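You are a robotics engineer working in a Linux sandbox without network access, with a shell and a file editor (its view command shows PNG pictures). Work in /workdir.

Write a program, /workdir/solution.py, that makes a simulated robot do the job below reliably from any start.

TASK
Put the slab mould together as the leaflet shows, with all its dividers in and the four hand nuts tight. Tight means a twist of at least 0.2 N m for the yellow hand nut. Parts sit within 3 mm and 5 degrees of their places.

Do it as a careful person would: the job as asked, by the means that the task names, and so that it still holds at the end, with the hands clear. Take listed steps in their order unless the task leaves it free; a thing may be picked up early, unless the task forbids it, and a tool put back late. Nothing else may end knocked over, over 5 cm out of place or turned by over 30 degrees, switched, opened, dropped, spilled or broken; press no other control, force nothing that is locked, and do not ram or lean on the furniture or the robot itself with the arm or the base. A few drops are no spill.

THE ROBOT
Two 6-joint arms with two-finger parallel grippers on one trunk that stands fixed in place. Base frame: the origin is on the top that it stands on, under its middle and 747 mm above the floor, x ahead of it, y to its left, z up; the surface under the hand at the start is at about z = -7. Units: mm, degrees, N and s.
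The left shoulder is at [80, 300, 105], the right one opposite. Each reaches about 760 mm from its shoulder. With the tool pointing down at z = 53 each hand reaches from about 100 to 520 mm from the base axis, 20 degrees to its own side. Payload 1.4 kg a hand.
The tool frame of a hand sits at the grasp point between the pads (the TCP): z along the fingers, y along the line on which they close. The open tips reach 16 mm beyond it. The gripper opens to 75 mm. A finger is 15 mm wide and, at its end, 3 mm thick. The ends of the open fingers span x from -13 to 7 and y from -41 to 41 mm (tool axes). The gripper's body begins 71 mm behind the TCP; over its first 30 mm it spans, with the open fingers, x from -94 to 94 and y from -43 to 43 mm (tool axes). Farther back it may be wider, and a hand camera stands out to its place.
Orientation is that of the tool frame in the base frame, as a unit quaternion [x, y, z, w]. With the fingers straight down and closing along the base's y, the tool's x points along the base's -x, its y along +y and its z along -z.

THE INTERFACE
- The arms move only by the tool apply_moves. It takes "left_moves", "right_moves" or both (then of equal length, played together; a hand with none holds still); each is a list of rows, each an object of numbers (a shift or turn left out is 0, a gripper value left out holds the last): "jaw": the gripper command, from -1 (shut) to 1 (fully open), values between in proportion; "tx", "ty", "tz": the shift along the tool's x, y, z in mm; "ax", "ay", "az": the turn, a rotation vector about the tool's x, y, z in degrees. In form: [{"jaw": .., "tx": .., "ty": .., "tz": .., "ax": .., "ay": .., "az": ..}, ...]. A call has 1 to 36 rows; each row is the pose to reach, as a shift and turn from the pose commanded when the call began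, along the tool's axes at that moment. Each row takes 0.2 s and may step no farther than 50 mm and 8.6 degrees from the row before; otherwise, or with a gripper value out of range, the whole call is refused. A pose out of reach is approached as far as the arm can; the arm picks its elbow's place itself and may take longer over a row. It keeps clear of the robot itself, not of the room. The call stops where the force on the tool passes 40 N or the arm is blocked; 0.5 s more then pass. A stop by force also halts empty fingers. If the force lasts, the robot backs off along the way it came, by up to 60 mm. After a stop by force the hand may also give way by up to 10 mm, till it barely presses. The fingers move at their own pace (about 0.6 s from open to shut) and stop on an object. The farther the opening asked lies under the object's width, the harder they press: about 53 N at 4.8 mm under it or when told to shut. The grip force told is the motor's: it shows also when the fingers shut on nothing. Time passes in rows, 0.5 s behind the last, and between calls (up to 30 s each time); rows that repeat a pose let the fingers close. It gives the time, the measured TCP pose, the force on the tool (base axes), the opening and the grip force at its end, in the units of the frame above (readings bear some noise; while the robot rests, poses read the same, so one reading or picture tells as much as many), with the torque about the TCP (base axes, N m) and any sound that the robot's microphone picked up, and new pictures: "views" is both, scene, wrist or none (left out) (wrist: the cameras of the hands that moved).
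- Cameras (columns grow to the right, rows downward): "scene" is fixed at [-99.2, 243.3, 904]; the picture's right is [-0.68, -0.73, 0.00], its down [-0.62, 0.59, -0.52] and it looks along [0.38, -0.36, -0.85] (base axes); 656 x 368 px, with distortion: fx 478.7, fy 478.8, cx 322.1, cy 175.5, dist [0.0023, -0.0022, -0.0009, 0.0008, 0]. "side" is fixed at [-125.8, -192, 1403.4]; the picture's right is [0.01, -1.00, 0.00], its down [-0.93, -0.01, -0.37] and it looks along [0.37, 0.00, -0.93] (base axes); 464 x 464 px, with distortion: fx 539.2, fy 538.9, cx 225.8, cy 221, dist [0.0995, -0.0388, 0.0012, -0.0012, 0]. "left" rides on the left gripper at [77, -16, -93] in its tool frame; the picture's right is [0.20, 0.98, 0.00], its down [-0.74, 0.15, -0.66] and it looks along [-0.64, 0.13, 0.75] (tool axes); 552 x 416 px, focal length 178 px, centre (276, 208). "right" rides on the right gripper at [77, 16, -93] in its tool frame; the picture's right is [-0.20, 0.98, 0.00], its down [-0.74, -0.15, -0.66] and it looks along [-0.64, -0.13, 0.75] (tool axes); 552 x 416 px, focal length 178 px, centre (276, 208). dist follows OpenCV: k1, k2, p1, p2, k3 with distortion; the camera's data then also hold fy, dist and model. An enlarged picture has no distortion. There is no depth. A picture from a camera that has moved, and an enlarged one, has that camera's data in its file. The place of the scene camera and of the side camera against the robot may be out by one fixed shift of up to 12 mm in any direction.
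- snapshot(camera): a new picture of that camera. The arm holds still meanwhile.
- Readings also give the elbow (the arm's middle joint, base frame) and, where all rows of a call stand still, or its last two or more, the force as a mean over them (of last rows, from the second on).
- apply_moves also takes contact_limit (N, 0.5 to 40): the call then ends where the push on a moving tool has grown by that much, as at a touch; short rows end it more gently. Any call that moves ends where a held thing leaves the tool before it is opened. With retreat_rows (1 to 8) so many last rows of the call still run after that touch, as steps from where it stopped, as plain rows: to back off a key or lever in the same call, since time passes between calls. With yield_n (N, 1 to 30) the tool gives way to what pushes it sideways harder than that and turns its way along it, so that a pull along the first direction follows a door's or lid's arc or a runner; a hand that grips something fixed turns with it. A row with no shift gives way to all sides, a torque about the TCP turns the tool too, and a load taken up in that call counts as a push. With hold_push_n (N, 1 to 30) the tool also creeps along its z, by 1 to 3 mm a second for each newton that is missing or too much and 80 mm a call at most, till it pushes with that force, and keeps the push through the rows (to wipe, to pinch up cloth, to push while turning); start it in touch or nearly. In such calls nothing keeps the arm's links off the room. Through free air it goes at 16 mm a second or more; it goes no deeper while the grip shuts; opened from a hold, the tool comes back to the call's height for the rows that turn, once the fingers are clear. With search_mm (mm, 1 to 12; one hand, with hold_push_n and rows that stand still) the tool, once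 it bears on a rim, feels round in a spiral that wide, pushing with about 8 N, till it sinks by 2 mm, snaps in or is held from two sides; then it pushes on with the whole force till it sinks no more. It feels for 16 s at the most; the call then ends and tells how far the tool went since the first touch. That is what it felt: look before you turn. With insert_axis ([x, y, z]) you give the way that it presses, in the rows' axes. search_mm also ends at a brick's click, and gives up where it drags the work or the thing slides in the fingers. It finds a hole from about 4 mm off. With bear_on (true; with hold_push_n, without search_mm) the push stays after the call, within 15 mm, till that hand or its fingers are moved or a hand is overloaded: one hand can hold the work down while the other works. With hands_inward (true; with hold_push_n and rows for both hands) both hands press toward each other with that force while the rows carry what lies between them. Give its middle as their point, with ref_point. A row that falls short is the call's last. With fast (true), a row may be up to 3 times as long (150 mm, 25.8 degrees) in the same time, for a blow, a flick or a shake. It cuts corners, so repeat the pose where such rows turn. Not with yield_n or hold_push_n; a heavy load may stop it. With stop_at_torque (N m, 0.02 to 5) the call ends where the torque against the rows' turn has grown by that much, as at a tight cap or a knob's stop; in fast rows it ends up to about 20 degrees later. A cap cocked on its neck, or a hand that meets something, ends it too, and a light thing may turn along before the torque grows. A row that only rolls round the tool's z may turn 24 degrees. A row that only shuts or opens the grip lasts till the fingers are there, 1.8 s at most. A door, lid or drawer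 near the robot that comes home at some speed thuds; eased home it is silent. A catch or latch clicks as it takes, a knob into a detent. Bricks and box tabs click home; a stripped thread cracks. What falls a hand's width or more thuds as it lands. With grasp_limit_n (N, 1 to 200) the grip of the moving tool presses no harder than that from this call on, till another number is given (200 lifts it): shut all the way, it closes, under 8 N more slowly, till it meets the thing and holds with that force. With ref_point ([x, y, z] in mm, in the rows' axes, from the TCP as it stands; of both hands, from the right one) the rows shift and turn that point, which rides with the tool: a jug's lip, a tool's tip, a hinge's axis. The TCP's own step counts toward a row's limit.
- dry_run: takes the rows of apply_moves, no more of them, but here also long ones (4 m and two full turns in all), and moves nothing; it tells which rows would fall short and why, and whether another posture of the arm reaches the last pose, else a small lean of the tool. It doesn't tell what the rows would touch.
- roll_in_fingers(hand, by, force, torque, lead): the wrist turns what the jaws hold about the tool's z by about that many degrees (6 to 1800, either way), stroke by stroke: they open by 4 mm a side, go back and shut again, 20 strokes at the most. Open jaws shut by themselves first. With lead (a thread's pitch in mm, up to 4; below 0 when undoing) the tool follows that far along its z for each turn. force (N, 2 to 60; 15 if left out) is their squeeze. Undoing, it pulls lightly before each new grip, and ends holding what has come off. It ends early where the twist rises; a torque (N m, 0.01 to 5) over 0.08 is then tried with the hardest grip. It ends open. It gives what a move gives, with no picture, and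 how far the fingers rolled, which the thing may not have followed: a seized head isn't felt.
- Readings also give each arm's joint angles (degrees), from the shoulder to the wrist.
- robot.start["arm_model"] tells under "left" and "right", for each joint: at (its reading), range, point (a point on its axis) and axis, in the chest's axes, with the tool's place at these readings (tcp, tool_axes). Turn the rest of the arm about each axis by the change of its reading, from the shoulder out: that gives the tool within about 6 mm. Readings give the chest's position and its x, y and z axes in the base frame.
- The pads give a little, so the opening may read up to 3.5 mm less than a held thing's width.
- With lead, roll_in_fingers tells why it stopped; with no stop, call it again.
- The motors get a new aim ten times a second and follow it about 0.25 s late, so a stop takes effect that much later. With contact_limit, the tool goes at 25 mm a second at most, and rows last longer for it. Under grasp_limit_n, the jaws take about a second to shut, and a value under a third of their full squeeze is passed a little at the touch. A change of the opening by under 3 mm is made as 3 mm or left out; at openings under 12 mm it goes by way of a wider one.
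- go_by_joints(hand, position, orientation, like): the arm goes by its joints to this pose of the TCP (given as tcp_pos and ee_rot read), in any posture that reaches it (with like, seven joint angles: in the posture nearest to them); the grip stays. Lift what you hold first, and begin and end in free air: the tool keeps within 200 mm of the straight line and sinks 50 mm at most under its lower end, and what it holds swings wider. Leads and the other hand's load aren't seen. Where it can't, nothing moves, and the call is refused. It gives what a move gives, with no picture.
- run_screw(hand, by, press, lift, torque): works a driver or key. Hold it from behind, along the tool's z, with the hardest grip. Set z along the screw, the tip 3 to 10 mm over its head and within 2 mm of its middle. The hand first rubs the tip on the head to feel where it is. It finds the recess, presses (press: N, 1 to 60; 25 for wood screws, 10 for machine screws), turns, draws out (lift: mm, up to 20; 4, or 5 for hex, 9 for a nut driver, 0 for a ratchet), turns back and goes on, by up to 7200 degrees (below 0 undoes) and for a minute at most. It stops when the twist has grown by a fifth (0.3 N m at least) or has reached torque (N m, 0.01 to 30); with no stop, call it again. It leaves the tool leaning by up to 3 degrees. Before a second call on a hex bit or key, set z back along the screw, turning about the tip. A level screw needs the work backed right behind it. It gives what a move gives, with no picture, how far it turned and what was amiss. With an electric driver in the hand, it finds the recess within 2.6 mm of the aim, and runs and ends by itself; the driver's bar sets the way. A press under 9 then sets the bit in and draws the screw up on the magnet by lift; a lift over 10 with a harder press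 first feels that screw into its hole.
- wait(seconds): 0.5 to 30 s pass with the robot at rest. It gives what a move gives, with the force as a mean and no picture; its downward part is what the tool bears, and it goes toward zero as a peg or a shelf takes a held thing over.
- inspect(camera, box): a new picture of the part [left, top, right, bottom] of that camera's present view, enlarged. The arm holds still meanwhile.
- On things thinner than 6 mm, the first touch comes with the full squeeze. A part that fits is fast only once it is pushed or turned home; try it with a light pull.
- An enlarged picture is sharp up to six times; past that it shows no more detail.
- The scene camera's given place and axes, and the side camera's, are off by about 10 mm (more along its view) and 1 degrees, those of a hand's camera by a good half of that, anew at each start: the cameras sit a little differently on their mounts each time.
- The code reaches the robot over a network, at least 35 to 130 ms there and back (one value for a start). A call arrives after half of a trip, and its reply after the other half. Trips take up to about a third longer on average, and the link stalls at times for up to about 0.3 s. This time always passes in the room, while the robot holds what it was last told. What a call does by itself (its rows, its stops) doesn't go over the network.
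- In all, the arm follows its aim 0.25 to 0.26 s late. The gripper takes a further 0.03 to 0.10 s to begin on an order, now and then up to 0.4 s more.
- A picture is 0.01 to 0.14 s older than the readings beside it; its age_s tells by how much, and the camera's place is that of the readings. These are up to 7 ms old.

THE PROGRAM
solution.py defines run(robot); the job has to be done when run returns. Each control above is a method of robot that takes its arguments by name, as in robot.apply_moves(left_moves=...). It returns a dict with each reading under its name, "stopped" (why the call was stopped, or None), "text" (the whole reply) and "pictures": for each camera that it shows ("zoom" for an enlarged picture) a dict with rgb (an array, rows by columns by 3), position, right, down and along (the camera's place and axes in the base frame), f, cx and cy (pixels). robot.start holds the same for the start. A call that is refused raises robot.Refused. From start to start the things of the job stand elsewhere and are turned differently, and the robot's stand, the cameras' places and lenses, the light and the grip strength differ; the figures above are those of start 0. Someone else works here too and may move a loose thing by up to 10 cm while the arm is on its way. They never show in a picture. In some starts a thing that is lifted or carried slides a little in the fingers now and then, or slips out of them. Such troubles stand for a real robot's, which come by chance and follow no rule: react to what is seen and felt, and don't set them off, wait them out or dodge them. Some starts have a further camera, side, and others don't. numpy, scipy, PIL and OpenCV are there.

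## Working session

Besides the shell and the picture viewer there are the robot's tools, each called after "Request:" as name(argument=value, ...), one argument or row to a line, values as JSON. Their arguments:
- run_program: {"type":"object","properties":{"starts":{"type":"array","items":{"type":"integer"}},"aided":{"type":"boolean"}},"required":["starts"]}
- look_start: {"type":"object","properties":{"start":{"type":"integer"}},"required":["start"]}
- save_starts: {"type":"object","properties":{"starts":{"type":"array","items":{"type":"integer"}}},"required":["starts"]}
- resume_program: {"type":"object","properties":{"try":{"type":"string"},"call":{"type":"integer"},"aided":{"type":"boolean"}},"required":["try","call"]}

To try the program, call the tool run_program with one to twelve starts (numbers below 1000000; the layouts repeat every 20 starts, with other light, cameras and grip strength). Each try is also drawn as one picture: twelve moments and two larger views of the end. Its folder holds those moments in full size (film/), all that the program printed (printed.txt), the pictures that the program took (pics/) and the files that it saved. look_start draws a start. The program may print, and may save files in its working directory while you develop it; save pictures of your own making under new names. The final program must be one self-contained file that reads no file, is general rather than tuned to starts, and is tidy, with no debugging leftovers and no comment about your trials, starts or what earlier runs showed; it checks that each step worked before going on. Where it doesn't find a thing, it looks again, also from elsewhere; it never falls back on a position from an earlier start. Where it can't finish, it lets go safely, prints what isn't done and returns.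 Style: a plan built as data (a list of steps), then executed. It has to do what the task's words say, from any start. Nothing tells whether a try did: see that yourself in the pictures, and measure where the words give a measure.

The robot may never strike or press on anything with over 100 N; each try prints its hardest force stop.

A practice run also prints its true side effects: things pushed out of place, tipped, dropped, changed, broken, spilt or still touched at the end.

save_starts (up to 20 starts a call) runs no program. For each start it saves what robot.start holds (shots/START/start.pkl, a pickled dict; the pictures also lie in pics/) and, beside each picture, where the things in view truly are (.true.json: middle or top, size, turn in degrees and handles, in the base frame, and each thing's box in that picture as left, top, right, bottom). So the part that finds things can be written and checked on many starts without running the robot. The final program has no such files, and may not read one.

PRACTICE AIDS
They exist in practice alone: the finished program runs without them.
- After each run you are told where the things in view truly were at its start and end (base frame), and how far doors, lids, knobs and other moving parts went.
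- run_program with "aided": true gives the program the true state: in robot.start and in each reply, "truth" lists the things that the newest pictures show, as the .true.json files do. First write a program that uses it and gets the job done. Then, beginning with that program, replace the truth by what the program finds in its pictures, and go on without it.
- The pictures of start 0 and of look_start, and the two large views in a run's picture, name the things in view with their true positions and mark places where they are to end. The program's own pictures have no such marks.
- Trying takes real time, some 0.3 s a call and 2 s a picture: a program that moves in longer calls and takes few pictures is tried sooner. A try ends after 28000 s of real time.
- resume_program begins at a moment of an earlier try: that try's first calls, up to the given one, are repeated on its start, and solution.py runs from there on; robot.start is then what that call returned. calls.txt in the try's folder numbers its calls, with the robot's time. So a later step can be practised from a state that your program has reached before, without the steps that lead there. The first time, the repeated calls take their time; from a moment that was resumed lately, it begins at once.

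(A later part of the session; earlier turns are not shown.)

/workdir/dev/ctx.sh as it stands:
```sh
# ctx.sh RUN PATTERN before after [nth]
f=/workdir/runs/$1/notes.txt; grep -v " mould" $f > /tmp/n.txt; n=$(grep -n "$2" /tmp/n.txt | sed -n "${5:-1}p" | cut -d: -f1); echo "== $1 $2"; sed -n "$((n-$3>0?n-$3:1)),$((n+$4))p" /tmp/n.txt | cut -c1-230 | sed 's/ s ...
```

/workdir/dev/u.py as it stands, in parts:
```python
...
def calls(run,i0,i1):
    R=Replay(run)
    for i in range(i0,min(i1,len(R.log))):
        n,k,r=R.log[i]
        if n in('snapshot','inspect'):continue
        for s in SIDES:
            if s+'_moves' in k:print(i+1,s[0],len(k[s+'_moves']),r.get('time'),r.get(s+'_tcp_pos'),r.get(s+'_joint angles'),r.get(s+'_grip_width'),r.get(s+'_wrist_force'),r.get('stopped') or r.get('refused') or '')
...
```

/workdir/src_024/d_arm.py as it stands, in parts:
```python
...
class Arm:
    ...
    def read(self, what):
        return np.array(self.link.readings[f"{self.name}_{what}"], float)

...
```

```bash
cd /workdir; bash dev/ctx.sh 024_start80 TROUBLE 16 4; python3 - <<'E'
exec(open('/workdir/dev/u.py').read())
n=[int(l.split()[0]) for l in open('runs/024_start80/notes.txt') if 'TROUBLE' in l][0]
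calls('024_start80',n-24,n+5)
E
```

```text
== 024_start80 TROUBLE
193 end [-0.14 -0.12 0.13 -0.14 -0.92 0.26]
204 sight sup 0.76 n 943 [-0.12 -0.73 0.27 -0.41 0.03 0.1 ]
204 left [-0.12 -0.46 0.2 -0.12 -0.99 0.34]
204 === STATE put in long wall 1 249.6
204 hop long wall right [ 0. 0. 41. 0. -0. 0.] None [ 140. -200. 0.]
207 part sup 0.75 n 266 [-0.34 -0.45 0.94 -0.59 0.4 0.1 ]
211 gripped 14.6 [ 0.49 0. -1.01 0. -0.02 0. ]
216 set down [ 0.55 0.45 0.05 -0.08 0.03 -0.03]
219 hop long wall left [ 44. -0. 42.65 23.49 -0. 178.46] None [170. 610. 0.]
223 part sup 0.94 n 317 [-1.96 1.03 0.71 -0.01 -0.05 -0.18]
228 gripped 14.6 [ 0.13 0. 0.33 0. -0.15 -0. ]
234 set down [ 1.16 0.36 -2.63 0. 0.31 0.14]
236 # 337.8 ['heard: thud']
237 hop long wall left [-44. 0. 43.02 0. -22. 0. ] 1 [ 196.68 -169.32 12. ]
240 part sup 0.22 n 62 [-4.75 -4.49 0.41 -0.1 -0.48 -0.35]
240 part sup 0.22 n 61 [-4.21 -4.59 0.4 -0.05 -0.17 -0.42]
240 ! TROUBLE 345.9 the long wall is not where it was
306 ! in seat long wall 1 0.27 338 [-0.76 0.81 38.34 4.8 1.91 0.8 ]
306 ! TROUBLE 412.6 no loose long wall is to be seen
370 ! in seat long wall 1 0.25 334 [-2.8 -3.02 8.3 -0.16 0.4 -0.02]
370 ! TROUBLE 490.8 no loose long wall is to be seen
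217 r 1 285.2 [157.7, -224.8, 39.6] [49.8, -16.0, 0.0, 139.5, 63.4, 90.2, -35.2] 14.6 [1.3, 1.4, -1.1] 
218 r 2 286.4 [158.0, -224.7, 39.5] [49.8, -16.0, 0.0, 139.5, 63.3, 90.3, -35.2] 26.8 [-0.9, -0.5, -0.1] 
219 r 4 287.8 [157.3, -225.6, 74.6] [49.8, -18.4, 0.0, 132.8, 72.6, 90.3, -35.3] 26.8 [1.5, -0.4, -0.7] 
220 r 15 297.8 [127.4, -503.2, 181.6] [-59.7, -19.6, 0.0, 108.3, 84.8, 90.3, -99.4] 26.8 [1.5, 1.1, -1.3] 
221 l 34 305.3 [157.2, -167.0, 74.4] [79.2, 44.7, 0.0, 53.3, 67.4, 88.1, -18.4] 31.0 [0.7, -2.5, 1.3] 
224 l 1 306.2 [157.4, -169.4, 80.2] [79.3, 44.9, 0.0, 51.8, 68.2, 88.1, -18.4] 31.0 [-0.2, 3.1, -1.7] 
225 l 3 307.4 [158.0, -168.9, 45.8] [79.2, 44.5, 0.0, 60.2, 60.3, 88.1, -18.4] 31.0 [-2.2, 5.3, -0.8] 
226 l 9 309.8 [157.5, -169.6, 42.2] [79.3, 44.4, 0.0, 61.2, 59.3, 88.3, -18.5] 31.0 [0.5, -0.2, 0.3] 
227 l 9 312.2 [157.9, -170.0, 40.9] [79.4, 44.4, 0.0, 61.5, 58.8, 88.5, -18.5] 31.0 [1.1, -4.8, 0.6] 
228 l 2 313.4 [156.9, -170.1, 41.0] [79.5, 44.5, 0.0, 61.3, 59.0, 88.6, -18.5] 14.6 [0.5, 2.2, 0.4] 
229 l 2 314.5 [155.4, -165.7, 46.3] [79.6, 45.0, 0.0, 59.2, 62.1, 88.6, -18.5] 14.6 [-0.9, 1.8, -2.6] 
230 l 36 322.7 [158.3, 613.1, 142.9] [-71.1, 12.3, 0.0, 85.6, 82.6, 78.0, -94.0] 14.6 [-0.6, -5.2, -4.6] 
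231 l 4 324.1 [159.0, 612.8, 46.1] [-70.9, 13.9, 0.0, 105.9, 60.4, 78.0, -94.1] 14.6 [-0.5, -0.7, -1.0] 
232 l 9 326.5 [159.0, 611.9, 39.2] [-71.0, 14.6, 0.0, 106.6, 59.5, 77.8, -94.5] 14.6 [-0.4, -1.3, -2.1] 
233 l 9 328.9 [158.6, 613.7, 42.0] [-71.4, 14.2, 0.0, 106.5, 59.5, 77.4, -94.2] 14.6 [-0.3, 1.8, -1.5] 
234 l 31 335.6 [159.5, 613.6, 32.5] [-71.5, 14.7, 0.0, 108.1, 57.2, 76.9, -94.6] 14.6 [-0.3, 0.2, -1.6] 
235 l 1 336.4 [158.2, 612.5, 30.9] [-71.5, 14.8, 0.0, 108.3, 57.2, 77.3, -94.6] 14.6 [-1.6, -1.6, -0.7] 
236 l 2 337.8 [157.0, 612.7, 30.4] [-71.7, 14.9, 0.0, 108.3, 57.2, 77.2, -94.7] 26.8 [-0.6, -0.3, -1.0] 
237 l 4 339.2 [157.6, 612.9, 65.9] [-71.6, 13.1, 0.0, 102.2, 65.4, 77.2, -94.7] 26.8 [0.2, -3.1, -1.3] 
238 l 29 345.9 [238.9, 581.2, 74.8] [-53.1, 19.1, 0.0, 93.0, 76.2, 112.9, 105.3] 30.8 [-0.5, -0.9, -1.0] 
241 l 1 347.0 [238.1, 581.7, 73.9] [-53.3, 19.1, 0.0, 93.3, 75.9, 113.0, 105.3] 30.8 [0.5, 0.3, -0.7] 
242 l 7 349.0 [238.9, 582.4, 120.4] [-53.2, 18.8, 0.0, 83.1, 86.4, 112.9, 105.3] 30.8 [0.3, -0.5, -0.1] 
243 l 30 355.5 [127.9, 503.1, 184.4] [-60.1, -19.8, 0.0, 107.8, 85.1, 89.8, -99.9] 30.8 [0.5, 0.1, 0.1] 
244 r 1 356.3 [127.1, -503.6, 181.8] [-59.8, -19.6, 0.0, 108.2, 84.9, 90.3, -99.8] 26.8 [-0.2, -0.1, 1.0] 
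245 l 17 360.3 [73.0, 443.4, 167.8] [-84.7, -21.8, 0.0, 111.6, 85.1, 90.1, -0.2] 13.6 [0.7, 0.6, 1.1] 
```

View /workdir/runs/024_start80/film.png

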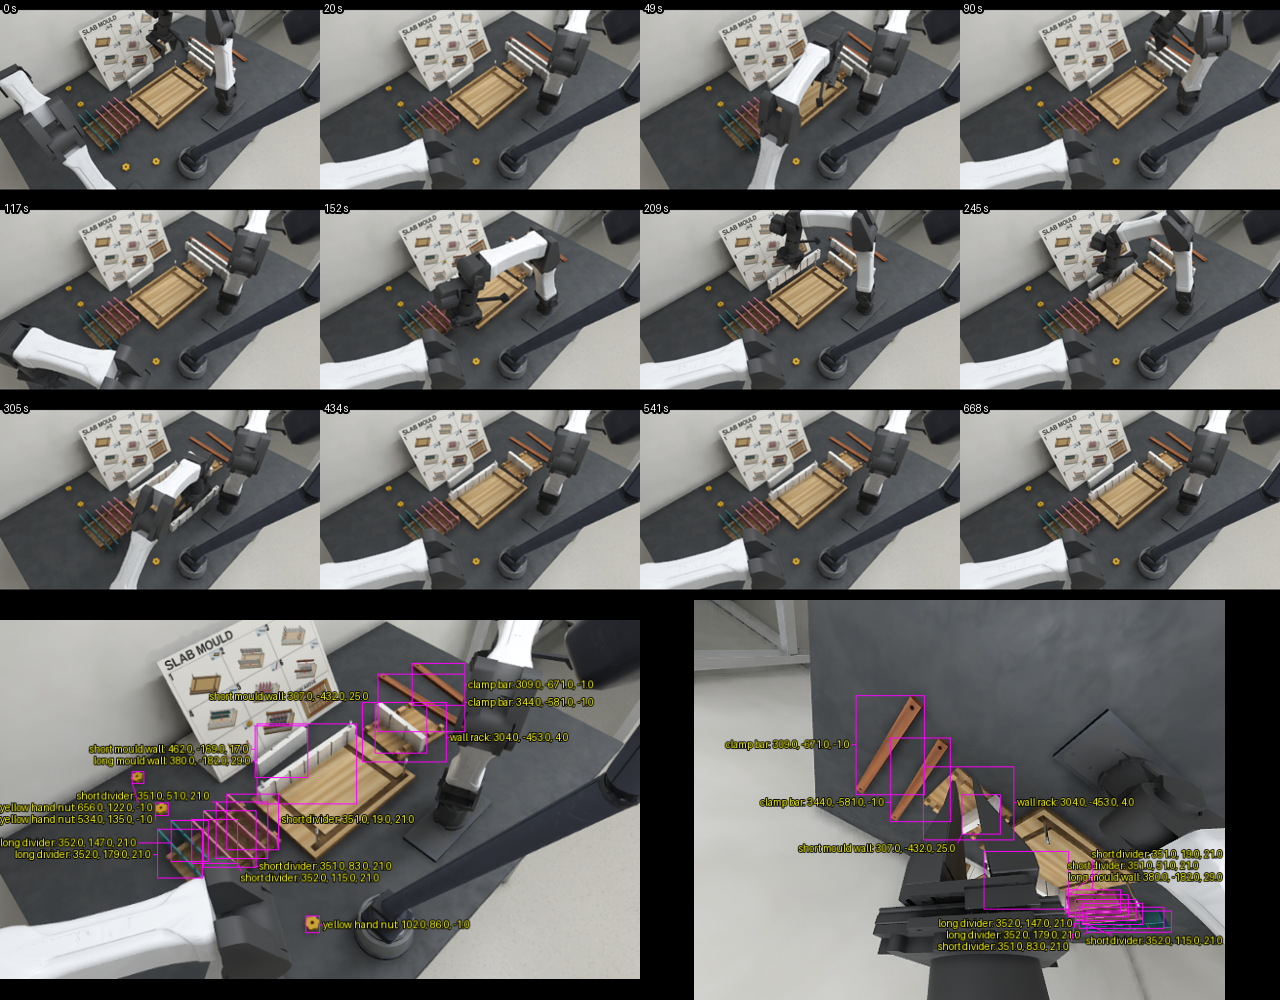

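```bash
cd /workdir && wc -l src/* && cat src/h_bench.py
```

```text
    88 src/a_head.py
   137 src/b_shapes.py
   185 src/c_vision.py
   431 src/d_arm.py
   182 src/e_survey.py
   251 src/f_detect.py
   227 src/g_plan.py
   234 src/h_bench.py
   241 src/i_handle.py
   174 src/j_nuts.py
    80 src/k_run.py
  2230 total


# ---------------------------------------------------------------- what is known of the bench

# Postures that hide different parts of the table from the fixed cameras, and how well the plate has to show.
PLATE_SEARCH = [([-75, 36, 52, 85, 90, 0], 0.55), (PARKED, 0.5), ([40, -30, 115, 85, 90, 0], 0.45),
                ([0, 20, 70, 85, 90, 0], 0.4), ([-95, 36, 52, 85, 90, 0], 0.3)]
SURVEY = [*([heading, -22, 112, 85, 90, 0] for heading in (-75, -25, 25, 75)),
          *([heading, 22, 68, 85, 90, 0] for heading in (70, 42, 14, -14, -42, -70))]
MAST_FOOT = 56.0
SEATED_WITHIN = 2.8


def drawn_in(q):
    """A posture of the same heading and roll, with the hand high and near the shoulder."""
    return np.r_[q[0], -10, 100, 85, 90, q[5]]


def end_offsets(shape, T):
    """Where a part's two lower ends are, counted from where they belong; T is its pose against its seat."""
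    ends = np.outer((1, -1), (0 if shape is NUT else shape.high[0], 0, 0))
    return apply(T, ends) - ends


def is_seated(shape, T):
    return np.abs(end_offsets(shape, T)).max() < SEATED_WITHIN and T[2, 2] > 0.99


class Bench:
    def __init__(self, robot):
        self.link = Link(robot)
        self.arms = [Arm(self.link, name) for name in SIDES]
        self.plate = None
        self.seated = {}
        self.loose = []
        self.rack_slots = []
        self.ground = self.bare = None
        self.camera_shifts = {}
        self.tried = []
        self.hold = None

    def mould(self):
        """The plate and what has been seated on it, in the mould's frame."""
        return [Body(PLATE, HERE), *self.seated.values()]

    def bodies(self, without=None):
        return [*(Body(b.shape, self.plate @ b.pose) for b in self.mould()), Body(STUD_SET, self.plate),
                *(part for part in self.loose if part is not without)]

    def relief(self, without=None):
        return Relief(self.ground, self.bodies(without))

    def free_seats(self, kind):
        return [i for i in range(len(kind.seats)) if (kind.name, i) not in self.seated]

    def travel(self, arm, goal, load=None, carried_part=None):
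        """Takes an arm to a posture, with the other arm out of its way."""
        for other in self.arms:
            if other is not arm and goal is not PARKED:
                self.park(other)
        leg = functools.partial(route, arm, relief=self.relief(carried_part), opening=max(arm.jaw, arm.opening()), load=load)
        start = arm.aimed_joints()
        for stops in ([], [drawn_in(goal)], [drawn_in(start)], [drawn_in(start), drawn_in(goal)]):
            legs = [leg(a, b) for a, b in zip([start, *stops], [*stops, goal])]
            if all(legs):
                return arm.swing(*sum(legs, []))
        raise Trouble(f"no clear way for the {arm.name} arm")

    def park(self, arm):
        q = arm.aimed_joints()
        if np.abs(q - PARKED).max() < 2:
            return
        if self.ground is None or arm.tool()[2, 3] > CRUISE + 25:
            arm.swing(drawn_in(q), PARKED)
        else:
            self.travel(arm, PARKED)

    def learn(self):
        """Finds the plate and learns from it how each arm's readings err."""
        for posture, least_support in PLATE_SEARCH:
            for arm in self.arms:
                arm.swing(posture)
            self.plate = find_plate(self.link, least_support)
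            if self.plate is not None:
                break
        else:
            raise Trouble("the base plate is not to be seen")
        for arm in self.arms:
            self.park(arm)
        for arm in self.arms:
            arm.forget()
            learn_arm(arm, self.plate)
            self.park(arm)

    def survey(self, aside=0.0):
        """Looks the whole table over with both hands' cameras."""
        views = []
        for arm in self.arms:
            self.park(arm)
        for arm in self.arms:
            arm.jaw = 14.0
            for posture in SURVEY:
                arm.swing(np.add(posture, (aside, 0, 0, 0, 0, 0)))
                views += arm.look(AHEAD)
            self.park(arm)
        self.locate_mould(views)
        self.loose = []
        self.look_in_seats(views)
        self.read_survey(views)

    def locate_mould(self, views):
        for guess in mould_guesses(views, self.mould(), self.plate):
            near = best_views(views, Body(PLATE, guess), 4)
            fits = [fit_pose([view], self.mould(), guess, resting_cov(view, guess, 4, 1.5)) for view in near]
            best = max(fits, key=lambda fit: fit.count)
            if best.support > 0.6:
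                fit = fit_pose(near, self.mould(), standing(best.pose, 0), spread(2, 2, 1, 0.3, 0.3, 1), search=0)
                note("! mould at", best.support, fit.support, untwist(inv(self.plate) @ fit.pose))
                self.plate = standing(fit.pose, 0)
                return
        raise Trouble("the mould is not to be seen")

    def look_in_seats(self, views):
        """Finds parts that were let go in the seats that are to be filled next; one that is not home counts as loose."""
        kind = next((kind for kind in KINDS.values() if self.free_seats(kind)), None)
        if kind is None:
            return
        views = screened(best_views(views, Body(PLATE, self.plate), 8), [])
        for view in views:
            fit = fit_pose([view], self.mould(), self.plate, resting_cov(view, self.plate, 1, 0.3))
            view.pose = self.plate @ inv(fit.pose) @ view.pose
        views = screened(views, self.bodies())
        doubt = spread(1, 1, 3, 3, 3, 15) if kind.shape is NUT else spread(1, 1, 4, 1, 3, 0.5)
        for index in self.free_seats(kind):
            seat = kind.seats[index] @ shift(z=THREAD_START * (kind.shape is NUT))
            fit = max((fit_pose(views, [Body(kind.shape, HERE)], self.plate @ seat @ shift(z=z), doubt, len(views))
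                       for z in np.arange(0, kind.entry - seat[2, 3], 8)), key=lambda fit: fit.support)
            note("! in seat", kind.name, index, fit.support, fit.count, untwist(inv(self.plate @ seat) @ fit.pose))
            if fit.support > 0.6 and fit.count > 60:
                off = inv(self.plate @ seat) @ fit.pose
                if is_seated(kind.shape, off):
                    self.seated[kind.name, index] = Body(kind.shape, seat @ turn(z=yaw_of(off) * (kind.shape is NUT)))
                else:
                    self.loose.append(Part(kind, fit.pose))

    def read_survey(self, views):
        top = top_view(views, 4.0)
        foot_line = find_leaflet(screened(views, self.bodies()), top, self.plate)
        x, y, _ = np.moveaxis(apply(inv(foot_line), TABLE.points(0)), -1, 0)
        leaflet = (x > -2) & (np.abs(y) < LEAFLET_HALF + 2)
        for kind in KINDS.values():
            missing = len(self.free_seats(kind)) - sum(part.kind is kind for part in self.loose)
            if missing:
                self.loose += find_parts(views, kind, ~leaflet, self.bodies())[:missing]
        self.rack_slots = self.rack_slots or [part.pose for part in self.loose if part.shape.high[1] < 3]
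        racks = find_racks(top * ~leaflet[..., None], self.plate, self.loose)
        self.ground = np.maximum(RACK_TOP * racks, leaflet * np.minimum(LEAFLET_SLOPE * (x + 4), LEAFLET_TOP))
        self.ground = self.ground.astype(np.float32)
        feet = [apply(arm.root(arm.errors), arm_root(arm.side))[:2] for arm in self.arms]
        self.ground[norm(TABLE.xy - np.mean(feet, 0) + (60, 0), axis=2) < MAST_FOOT] = MAST_FOOT
        self.bare = (coloured(top, "white") & (np.abs(top.max(2) - 1) < 0.45)).astype(np.uint8)
        self.ground[beyond_far_edge(self.bare * ~leaflet.any(0))] = LEAFLET_TOP
        for foot in feet:
            self.bare[(np.abs(TABLE.xy - foot) < (55, 125)).all(2)] = 0
        for part in self.loose:
            if part.pose[2, 3] == 0:
                TABLE.paint(self.bare, apply(part.pose, corners(part.shape, 12)), 1)

    def onlookers(self, arm, plate, screens):
        """Close views from the fixed cameras and the other hand, placed so that the mould shows at this pose."""
        other, = (a for a in self.arms if a is not arm)
        scope = apply(self.plate, np.r_[corners(PLATE), corners(STUD_SET) + (0, 0, 50)])
        views = []
        for camera in (*self.link.fixed_cameras, other.name):
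            wide = other.look()[0] if camera == other.name else self.link.view(camera)
            box = box_round(wide, scope, 6)
            if (box[2:] - box[:2]).min() < 20:
                continue
            if camera == other.name:
                view, = screened([other.view(box)], other.bodies()[:2])
                cov = resting_cov(view, self.plate, 2, 0.5)
            else:
                view = self.link.view(camera, box)
                view.screens = other.bodies()
                view.pose = self.camera_shifts.get(camera, HERE) @ view.pose
                doubt = 0.3 if camera in self.camera_shifts else 1.0
                cov = carried(inv(self.plate) @ view.pose, spread(12, 12, 18, 1, 1, 1) * doubt ** 2)
            hidden, = screened([view], [*arm.bodies(), *screens, Body(STUD_SET, self.plate)])
            fit = fit_pose([hidden], self.mould(), self.plate, cov)
            note("mould:" + camera, [hidden], self.mould(), fit, untwist(inv(self.plate) @ fit.pose))
            if fit.support > 0.5 and fit.count > 200:
                self.camera_shifts[camera] = self.plate @ inv(fit.pose) @ self.camera_shifts.get(camera, HERE)
                view.pose = plate @ inv(fit.pose) @ view.pose
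                views += screened([view], arm.bodies())
        return views

    def stops(self, part, relief):
        """Places where a part may be put down to be grasped anew."""
        shape = part.shape
        if shape.high[1] < 3:
            return [T @ turn(z=yaw) for T in self.rack_slots for yaw in (0, 180)
                    if not any(norm(p.pose[:2, 3] - T[:2, 3]) < 20 for p in self.loose if p is not part)]
        turns = range(0, 360, 60 if shape is NUT else 15)
        rim = box_points([[*np.c_[shape.low - 12, shape.high + 12][:2], (0, 0)]] * np.ones(1), 9)
        free = (relief.wide == 0) & (cv2.morphologyEx(self.bare, cv2.MORPH_CLOSE, disc(16)) > 0)
        cells = TABLE.xy[::15, ::15][free[::15, ::15] & (np.abs(TABLE.xy[::15, ::15, 0] - 330) < 220)]
        places = [shift(*xy) @ turn(z=yaw_of(self.plate) + yaw) for xy in cells for yaw in turns]
        places = [T for T in places if TABLE.at(free, apply(T, rim)).all()]
        for x, y, yaw in itertools.product((-40, 0, 40), (-30, 0, 30), turns):
            T = self.plate @ shift(x, y, PLATE_TOP) @ turn(z=yaw)
            if TABLE.at(relief.wide, apply(T, rim)).max() < PLATE_TOP + 1:
                places.append(T)
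        return places

    def choose(self, kind):
        """The part to fetch next and its first hop, chosen so that the parts left over still reach their seats."""
        parts, seats = [p for p in self.loose if p.kind is kind], self.free_seats(kind)
        if not parts:
            raise Trouble(f"no loose {kind.name} is to be seen")
        yaws = range(0, 360, 15 if kind.shape is NUT else kind.period)
        goals = {seat: [(self.plate @ kind.seats[seat] @ turn(z=yaw), seat) for yaw in yaws] for seat in seats}
        movers = {part: Mover(self.arms, kind, self.relief(part), self.tried) for part in parts}
        direct = {(part, seat): movers[part].plan([part.pose], goals[seat]) for part in parts for seat in seats}
        pairs = min((list(zip(parts, order)) for order in itertools.permutations(seats, len(parts))),
                    key=lambda pairs: sum(min(direct[pair][0], 3 * Mover.REGRASP) for pair in pairs))
        plans = [(*direct[pair], pair[0]) for pair in pairs]
        if min(cost for cost, *_ in plans) > 2 * Mover.REGRASP:
            for part, mover in movers.items():
                starts = [part.pose @ skew for skew in skews_of(kind)] if part.pose[2, 3] == 0 else [part.pose]
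                plans.append((*mover.plan(starts, sum(goals.values(), []), self.stops(part, mover.relief)), part))
        _, hops, part = min(plans, key=lambda plan: plan[0])
        if not hops:
            raise Trouble(f"no way was found to bring a {kind.name} to its seat")
        return part, hops
```

```bash
cd /workdir && cat src/i_handle.py
```

```text
# ---------------------------------------------------------------- picking up and putting in

def close_up(shape):
    return FINGERTIPS if shape is NUT else AHEAD


def sight(bench, arm, shape, guess, doubt):
    """Sees a part and the mould in the same pictures, so that the arm's errors drop out.

    Gives the mould's pose and the part's fit. The guess is a function of the mould's pose.
    """
    part = Body(shape, guess(bench.plate))
    views = arm.look(close_up(shape))
    hidden = screened(views, [part, Body(STUD_SET, bench.plate)])
    mould = fit_pose(hidden, bench.mould(), bench.plate, resting_cov(views[0], bench.plate, 1.5, 0.4))
    note("mould", hidden, bench.mould(), mould, untwist(inv(bench.plate) @ mould.pose))
    if mould.support < 0.45:
        raise Trouble("the mould is not where it was")
    views = screened(views + bench.onlookers(arm, mould.pose, [part]),
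                     [Body(b.shape, mould.pose @ b.pose) for b in bench.mould()])
    fit = fit_pose(views, [Body(shape, HERE)], guess(mould.pose), doubt, search=len(views))
    note("sight", views, [Body(shape, HERE)], fit, untwist(inv(guess(mould.pose)) @ fit.pose))
    bench.plate = standing(between(bench.plate, mould.pose, 0.2), 0)
    return mould.pose, fit


class Hold:
    """A part in a hand."""

    def __init__(self, bench, arm, part, grasp, in_tool):
        self.bench, self.arm, self.part, self.grasp = bench, arm, part, grasp
        self.in_tool = self.clamped(in_tool)
        self.plate = bench.plate

    def clamped(self, in_tool):
        """The nearest pose in which the part lies flat between the pads."""
        free = pose(tool_pose((0, 0, 0), yaw_of(self.grasp @ turn(z=90)) - 90)[:3, :3])
        off = untwist(inv(free) @ self.grasp @ in_tool @ free) * (1, 0, 1, 0, 1, 0)
        return inv(self.grasp) @ free @ twist(off) @ inv(free)

    def pose(self):
        return self.arm.tool() @ self.in_tool

    def tool_for(self, T, rise=0.0):
        return T @ shift(z=rise) @ inv(self.in_tool)

    def gripped(self):
        width = 2 * self.part.shape.high[1]
        return max(width - 4.5, 0.6) < self.arm.opening() < width + 3.5

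    def check_grip(self):
        if not self.gripped():
            raise Slipped(f"the {self.part.kind.name} is not between the fingers")

    def sight(self):
        """Sees anew how the part sits in the fingers and where the mould is."""
        self.check_grip()
        tool, guess = self.arm.tool(), self.clamped(self.in_tool)
        doubt = carried(inv(guess) @ shift(z=7), spread(3, 0.5, 3, 0.3, 4, 0.3))
        self.plate, fit = sight(self.bench, self.arm, self.part.shape, lambda _: tool @ guess, doubt)
        note("held", fit.support, untwist(self.grasp @ inv(tool) @ fit.pose))
        if fit.support < 0.45:
            raise Trouble(f"the {self.part.kind.name} can't be made out in the fingers")
        self.in_tool = inv(tool) @ fit.pose

    def ends(self, seat):
        return end_offsets(self.part.shape, inv(self.plate @ seat) @ self.pose())


def see_part(bench, arm, part):
    """Where a standing part appears from the hand's present place; its distance follows from its level."""
    views = screened(arm.look(close_up(part.shape)), bench.bodies(part))
    for mm, degrees in ((3, 1.5), (9, 15 if part.shape is NUT else 4)):
        fit = fit_pose(views, [Body(part.shape, HERE)], part.pose, resting_cov(views[0], part.pose, mm, degrees))
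        note("part", views, [Body(part.shape, HERE)], fit, untwist(inv(part.pose) @ fit.pose))
        if fit.support > (0.7 if part.shape is NUT else 0.55):
            break
    else:
        raise Trouble(f"the {part.kind.name} is not where it was")
    top = fit.pose @ shift(z=part.shape.high[2])
    ray = top[:3, 3] - views[0].pose[:3, 3]
    top[:3, 3] += 0.7 * (part.pose[2, 3] - fit.pose[2, 3]) * ray / ray[2]
    level = standing(part.pose, part.pose[2, 3])
    return standing(top, top[2, 3]) @ inv(level) @ part.pose @ shift(z=-part.shape.high[2])


def pick(bench, part, hop):
    """Takes a part up. Gives the hold, or None if, seen from close by, the part is out of this grasp's reach."""
    arm, kind, skew = hop.arm, part.kind, inv(part.pose) @ hop.start
    grasp = skew @ hop.grasp
    arm.jaw = open_for(kind)
    bench.travel(arm, arm.joints_for(hover_rise(kind) @ part.pose @ grasp))
    for _ in range(3):
        seen = see_part(bench, arm, part)
        moved = norm((seen - part.pose)[:2, 3])
        part.pose = shift(z=part.pose[2, 3] - seen[2, 3]) @ seen
        if leeway(arm.joints_for(np.array([seen, hover_rise(kind) @ seen]) @ grasp)).min() < -0.5:
            return None
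        arm.slide(hover_rise(kind) @ seen @ grasp)
        if moved < 6:
            break
    arm.slide(shift(z=3) @ seen @ grasp)
    if arm.settle(seen @ grasp, 1.2, 2) > 4 and arm.settle(seen @ grasp, 3, 3) > 5:
        raise Trouble(f"something keeps the fingers from the {kind.name}")
    bench.hold = hold = Hold(bench, arm, part, hop.grasp, inv(arm.tool()) @ seen @ skew)
    arm.grip(0)
    note("gripped", arm.opening(), untwist(hop.grasp @ hold.in_tool))
    hold.check_grip()
    lift(hold)
    return hold


def lift(hold):
    here = hold.pose()
    clear = hold.bench.relief(hold.part).clearing(hold.part.shape, standing(here, hold.part.pose[2, 3]))
    hold.arm.slide(shift(z=max(clear - here[2, 3], 0)) @ hold.arm.tool(), mm=10)
    hold.check_grip()


def carry(hold, goal):
    """Brings the held part over its goal, clear of what stands round it."""
    bench, arm, part = hold.bench, hold.arm, hold.part
    rise = bench.relief(part).clearing(part.shape, goal) - goal[2, 3]
    posture = arm.joints_for(hold.tool_for(goal, rise))
    if slack(posture) < -3:
        raise Trouble(f"the {part.kind.name} sits in the fingers so that it can't reach its goal")
    bench.travel(arm, np.clip(posture, JOINT_LOW, JOINT_HIGH), apply(hold.in_tool, hull_points(part.shape)), part)
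    hold.check_grip()


def release(hold):
    arm, kind = hold.arm, hold.part.kind
    here = arm.relax()
    arm.grip(open_for(kind) - 4)
    hold.bench.hold = None
    arm.slide(hover_rise(kind) @ here)


def shake(way, degrees):
    return way + np.outer((-1.0) ** np.arange(len(way)), DITHER[0]) * degrees / DITHER[0, 0]


def feel_in(hold, goal, top, bottom, sway):
    """Lowers the held part from one height over its goal to another, swaying so that its ends find their way in."""
    share = np.linspace(0, 1, 30)
    fade = sway * np.minimum(1, 5 * np.minimum(share + 0.1, 1 - share))
    x, y, yaw = fade * np.sin(2 * np.pi * np.outer((3, 7, 5), share))
    yaw *= np.degrees(0.7 / hold.part.shape.high[0])
    places = hinge(2, yaw, np.c_[x, y, top + (bottom - top) * share])
    way = hold.arm.line(*hold.tool_for(goal @ places))
    hold.arm.follow([*shake(way, 0.3), way[-1]])


def enter(hold, seat, sway, bias):
    """Lines the held part up over its seat and starts it in. Tells whether both its ends went in."""
    arm, mouth = hold.arm, hold.part.kind.entry - seat[2, 3]
    arm.settle(hold.tool_for(hold.plate @ seat, mouth + 5), 0.8, 2)
    hold.sight()
    note("lined up", hold.ends(seat).ravel())
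    feel_in(hold, hold.plate @ seat @ shift(*bias), mouth + 2, mouth - 8, sway)
    hold.sight()
    note("at mouth", (hold.ends(seat) - (0, 0, mouth)).ravel(), arm.read("wrist_force"))
    return hold.ends(seat)[:, 2].max() < mouth - 3.5


def shows_seated(bench, arm, shape, seat, least_support):
    doubt = spread(1, 1, 1, 3, 3, 5) if shape is NUT else spread(0.5, 0.5, 0.5, 0.5, 0.2, 0.3)
    plate, fit = sight(bench, arm, shape, lambda mould: mould @ seat, doubt)
    note("left", end_offsets(shape, inv(plate @ seat) @ fit.pose).ravel())
    return fit.support > least_support and is_seated(shape, inv(plate @ seat) @ fit.pose)


def push_home(hold, seat):
    """Lowers the part, shaking it gently, till it goes no deeper. Tells whether it is seated."""
    arm = hold.arm
    before, height = np.inf, hold.ends(seat)[:, 2].mean()
    while height < before - 1.5:
        way = arm.line(hold.tool_for(hold.plate @ seat, max(height - 12, -5)), mm=1.2)
        arm.follow([*shake(np.r_[way, [way[-1]] * 3], 0.35), way[-1]])
        hold.check_grip()
        before, height = height, hold.ends(seat)[:, 2].mean()
        note("down", hold.ends(seat).ravel(), arm.read("wrist_force"))
    felt_home = np.abs(hold.ends(seat)).max() < SEATED_WITHIN
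    hold.sight()
    note("end", hold.ends(seat).ravel())
    return (np.abs(hold.ends(seat)).max() < SEATED_WITHIN + 0.4
            or felt_home and shows_seated(hold.bench, arm, hold.part.shape, seat, 0.65))


def insert(hold, seat):
    hold.sight()
    for sway, answer in ((0.7, 0), (0.7, 0), (1.0, 0.6), (0.4, 0), (1.2, 0.4), (0.7, 0.8), (1.8, 0)):
        bias = -answer * np.clip(hold.ends(seat).mean(0)[:2], -2.5, 2.5)
        if enter(hold, seat, sway, bias) and (push_home(hold, seat) or push_home(hold, seat)):
            return
    raise Trouble(f"the {hold.part.kind.name} does not go into its seat")


def set_down(hold, goal):
    arm = hold.arm
    rise = RACK_TOP - RACK_FLOOR + 2 if goal[2, 3] == RACK_FLOOR else 8
    arm.settle(hold.tool_for(goal, rise), 1.0, 2)
    feel_in(hold, goal, rise, -4, 0.1 * rise - 0.8)
    note("set down", untwist(inv(goal) @ hold.pose()))
    hold.part.pose = standing(hold.pose(), goal[2, 3])


def confirm_seated(bench, hop, part, seat):
    """Makes sure that a part that has been let go is in its seat, and counts it to the mould."""
    if not shows_seated(bench, hop.arm, part.shape, seat, 0.45):
        raise Trouble(f"the {part.kind.name} does not show in its seat")
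    bench.loose.remove(part)
    bench.seated[part.kind.name, hop.seat] = Body(part.shape, seat)


def fetch(bench, kind):
    """Brings a part over a free seat, regrasping it on the way if need be. Gives the hold and the last hop."""
    for _ in range(8):
        part, (hop, *_) = bench.choose(kind)
        note("hop", kind.name, hop.arm.name, untwist(hop.grasp @ turn(y=180)), hop.seat, hop.goal[:3, 3])
        bench.tried += [hop.start @ hop.grasp, hop.goal @ hop.grasp]
        hold = pick(bench, part, hop)
        if hold is None:
            continue
        carry(hold, hop.goal)
        if hop.seat is not None:
            return hold, hop
        set_down(hold, hop.goal)
        release(hold)
    raise Trouble(f"the {kind.name} gets no nearer to its seat")


def fit_part(bench, kind):
    """Puts one more wall, divider or bar into its seat."""
    hold, hop = fetch(bench, kind)
    seat = inv(bench.plate) @ hop.goal
    insert(hold, seat)
    release(hold)
    confirm_seated(bench, hop, hold.part, seat)
```

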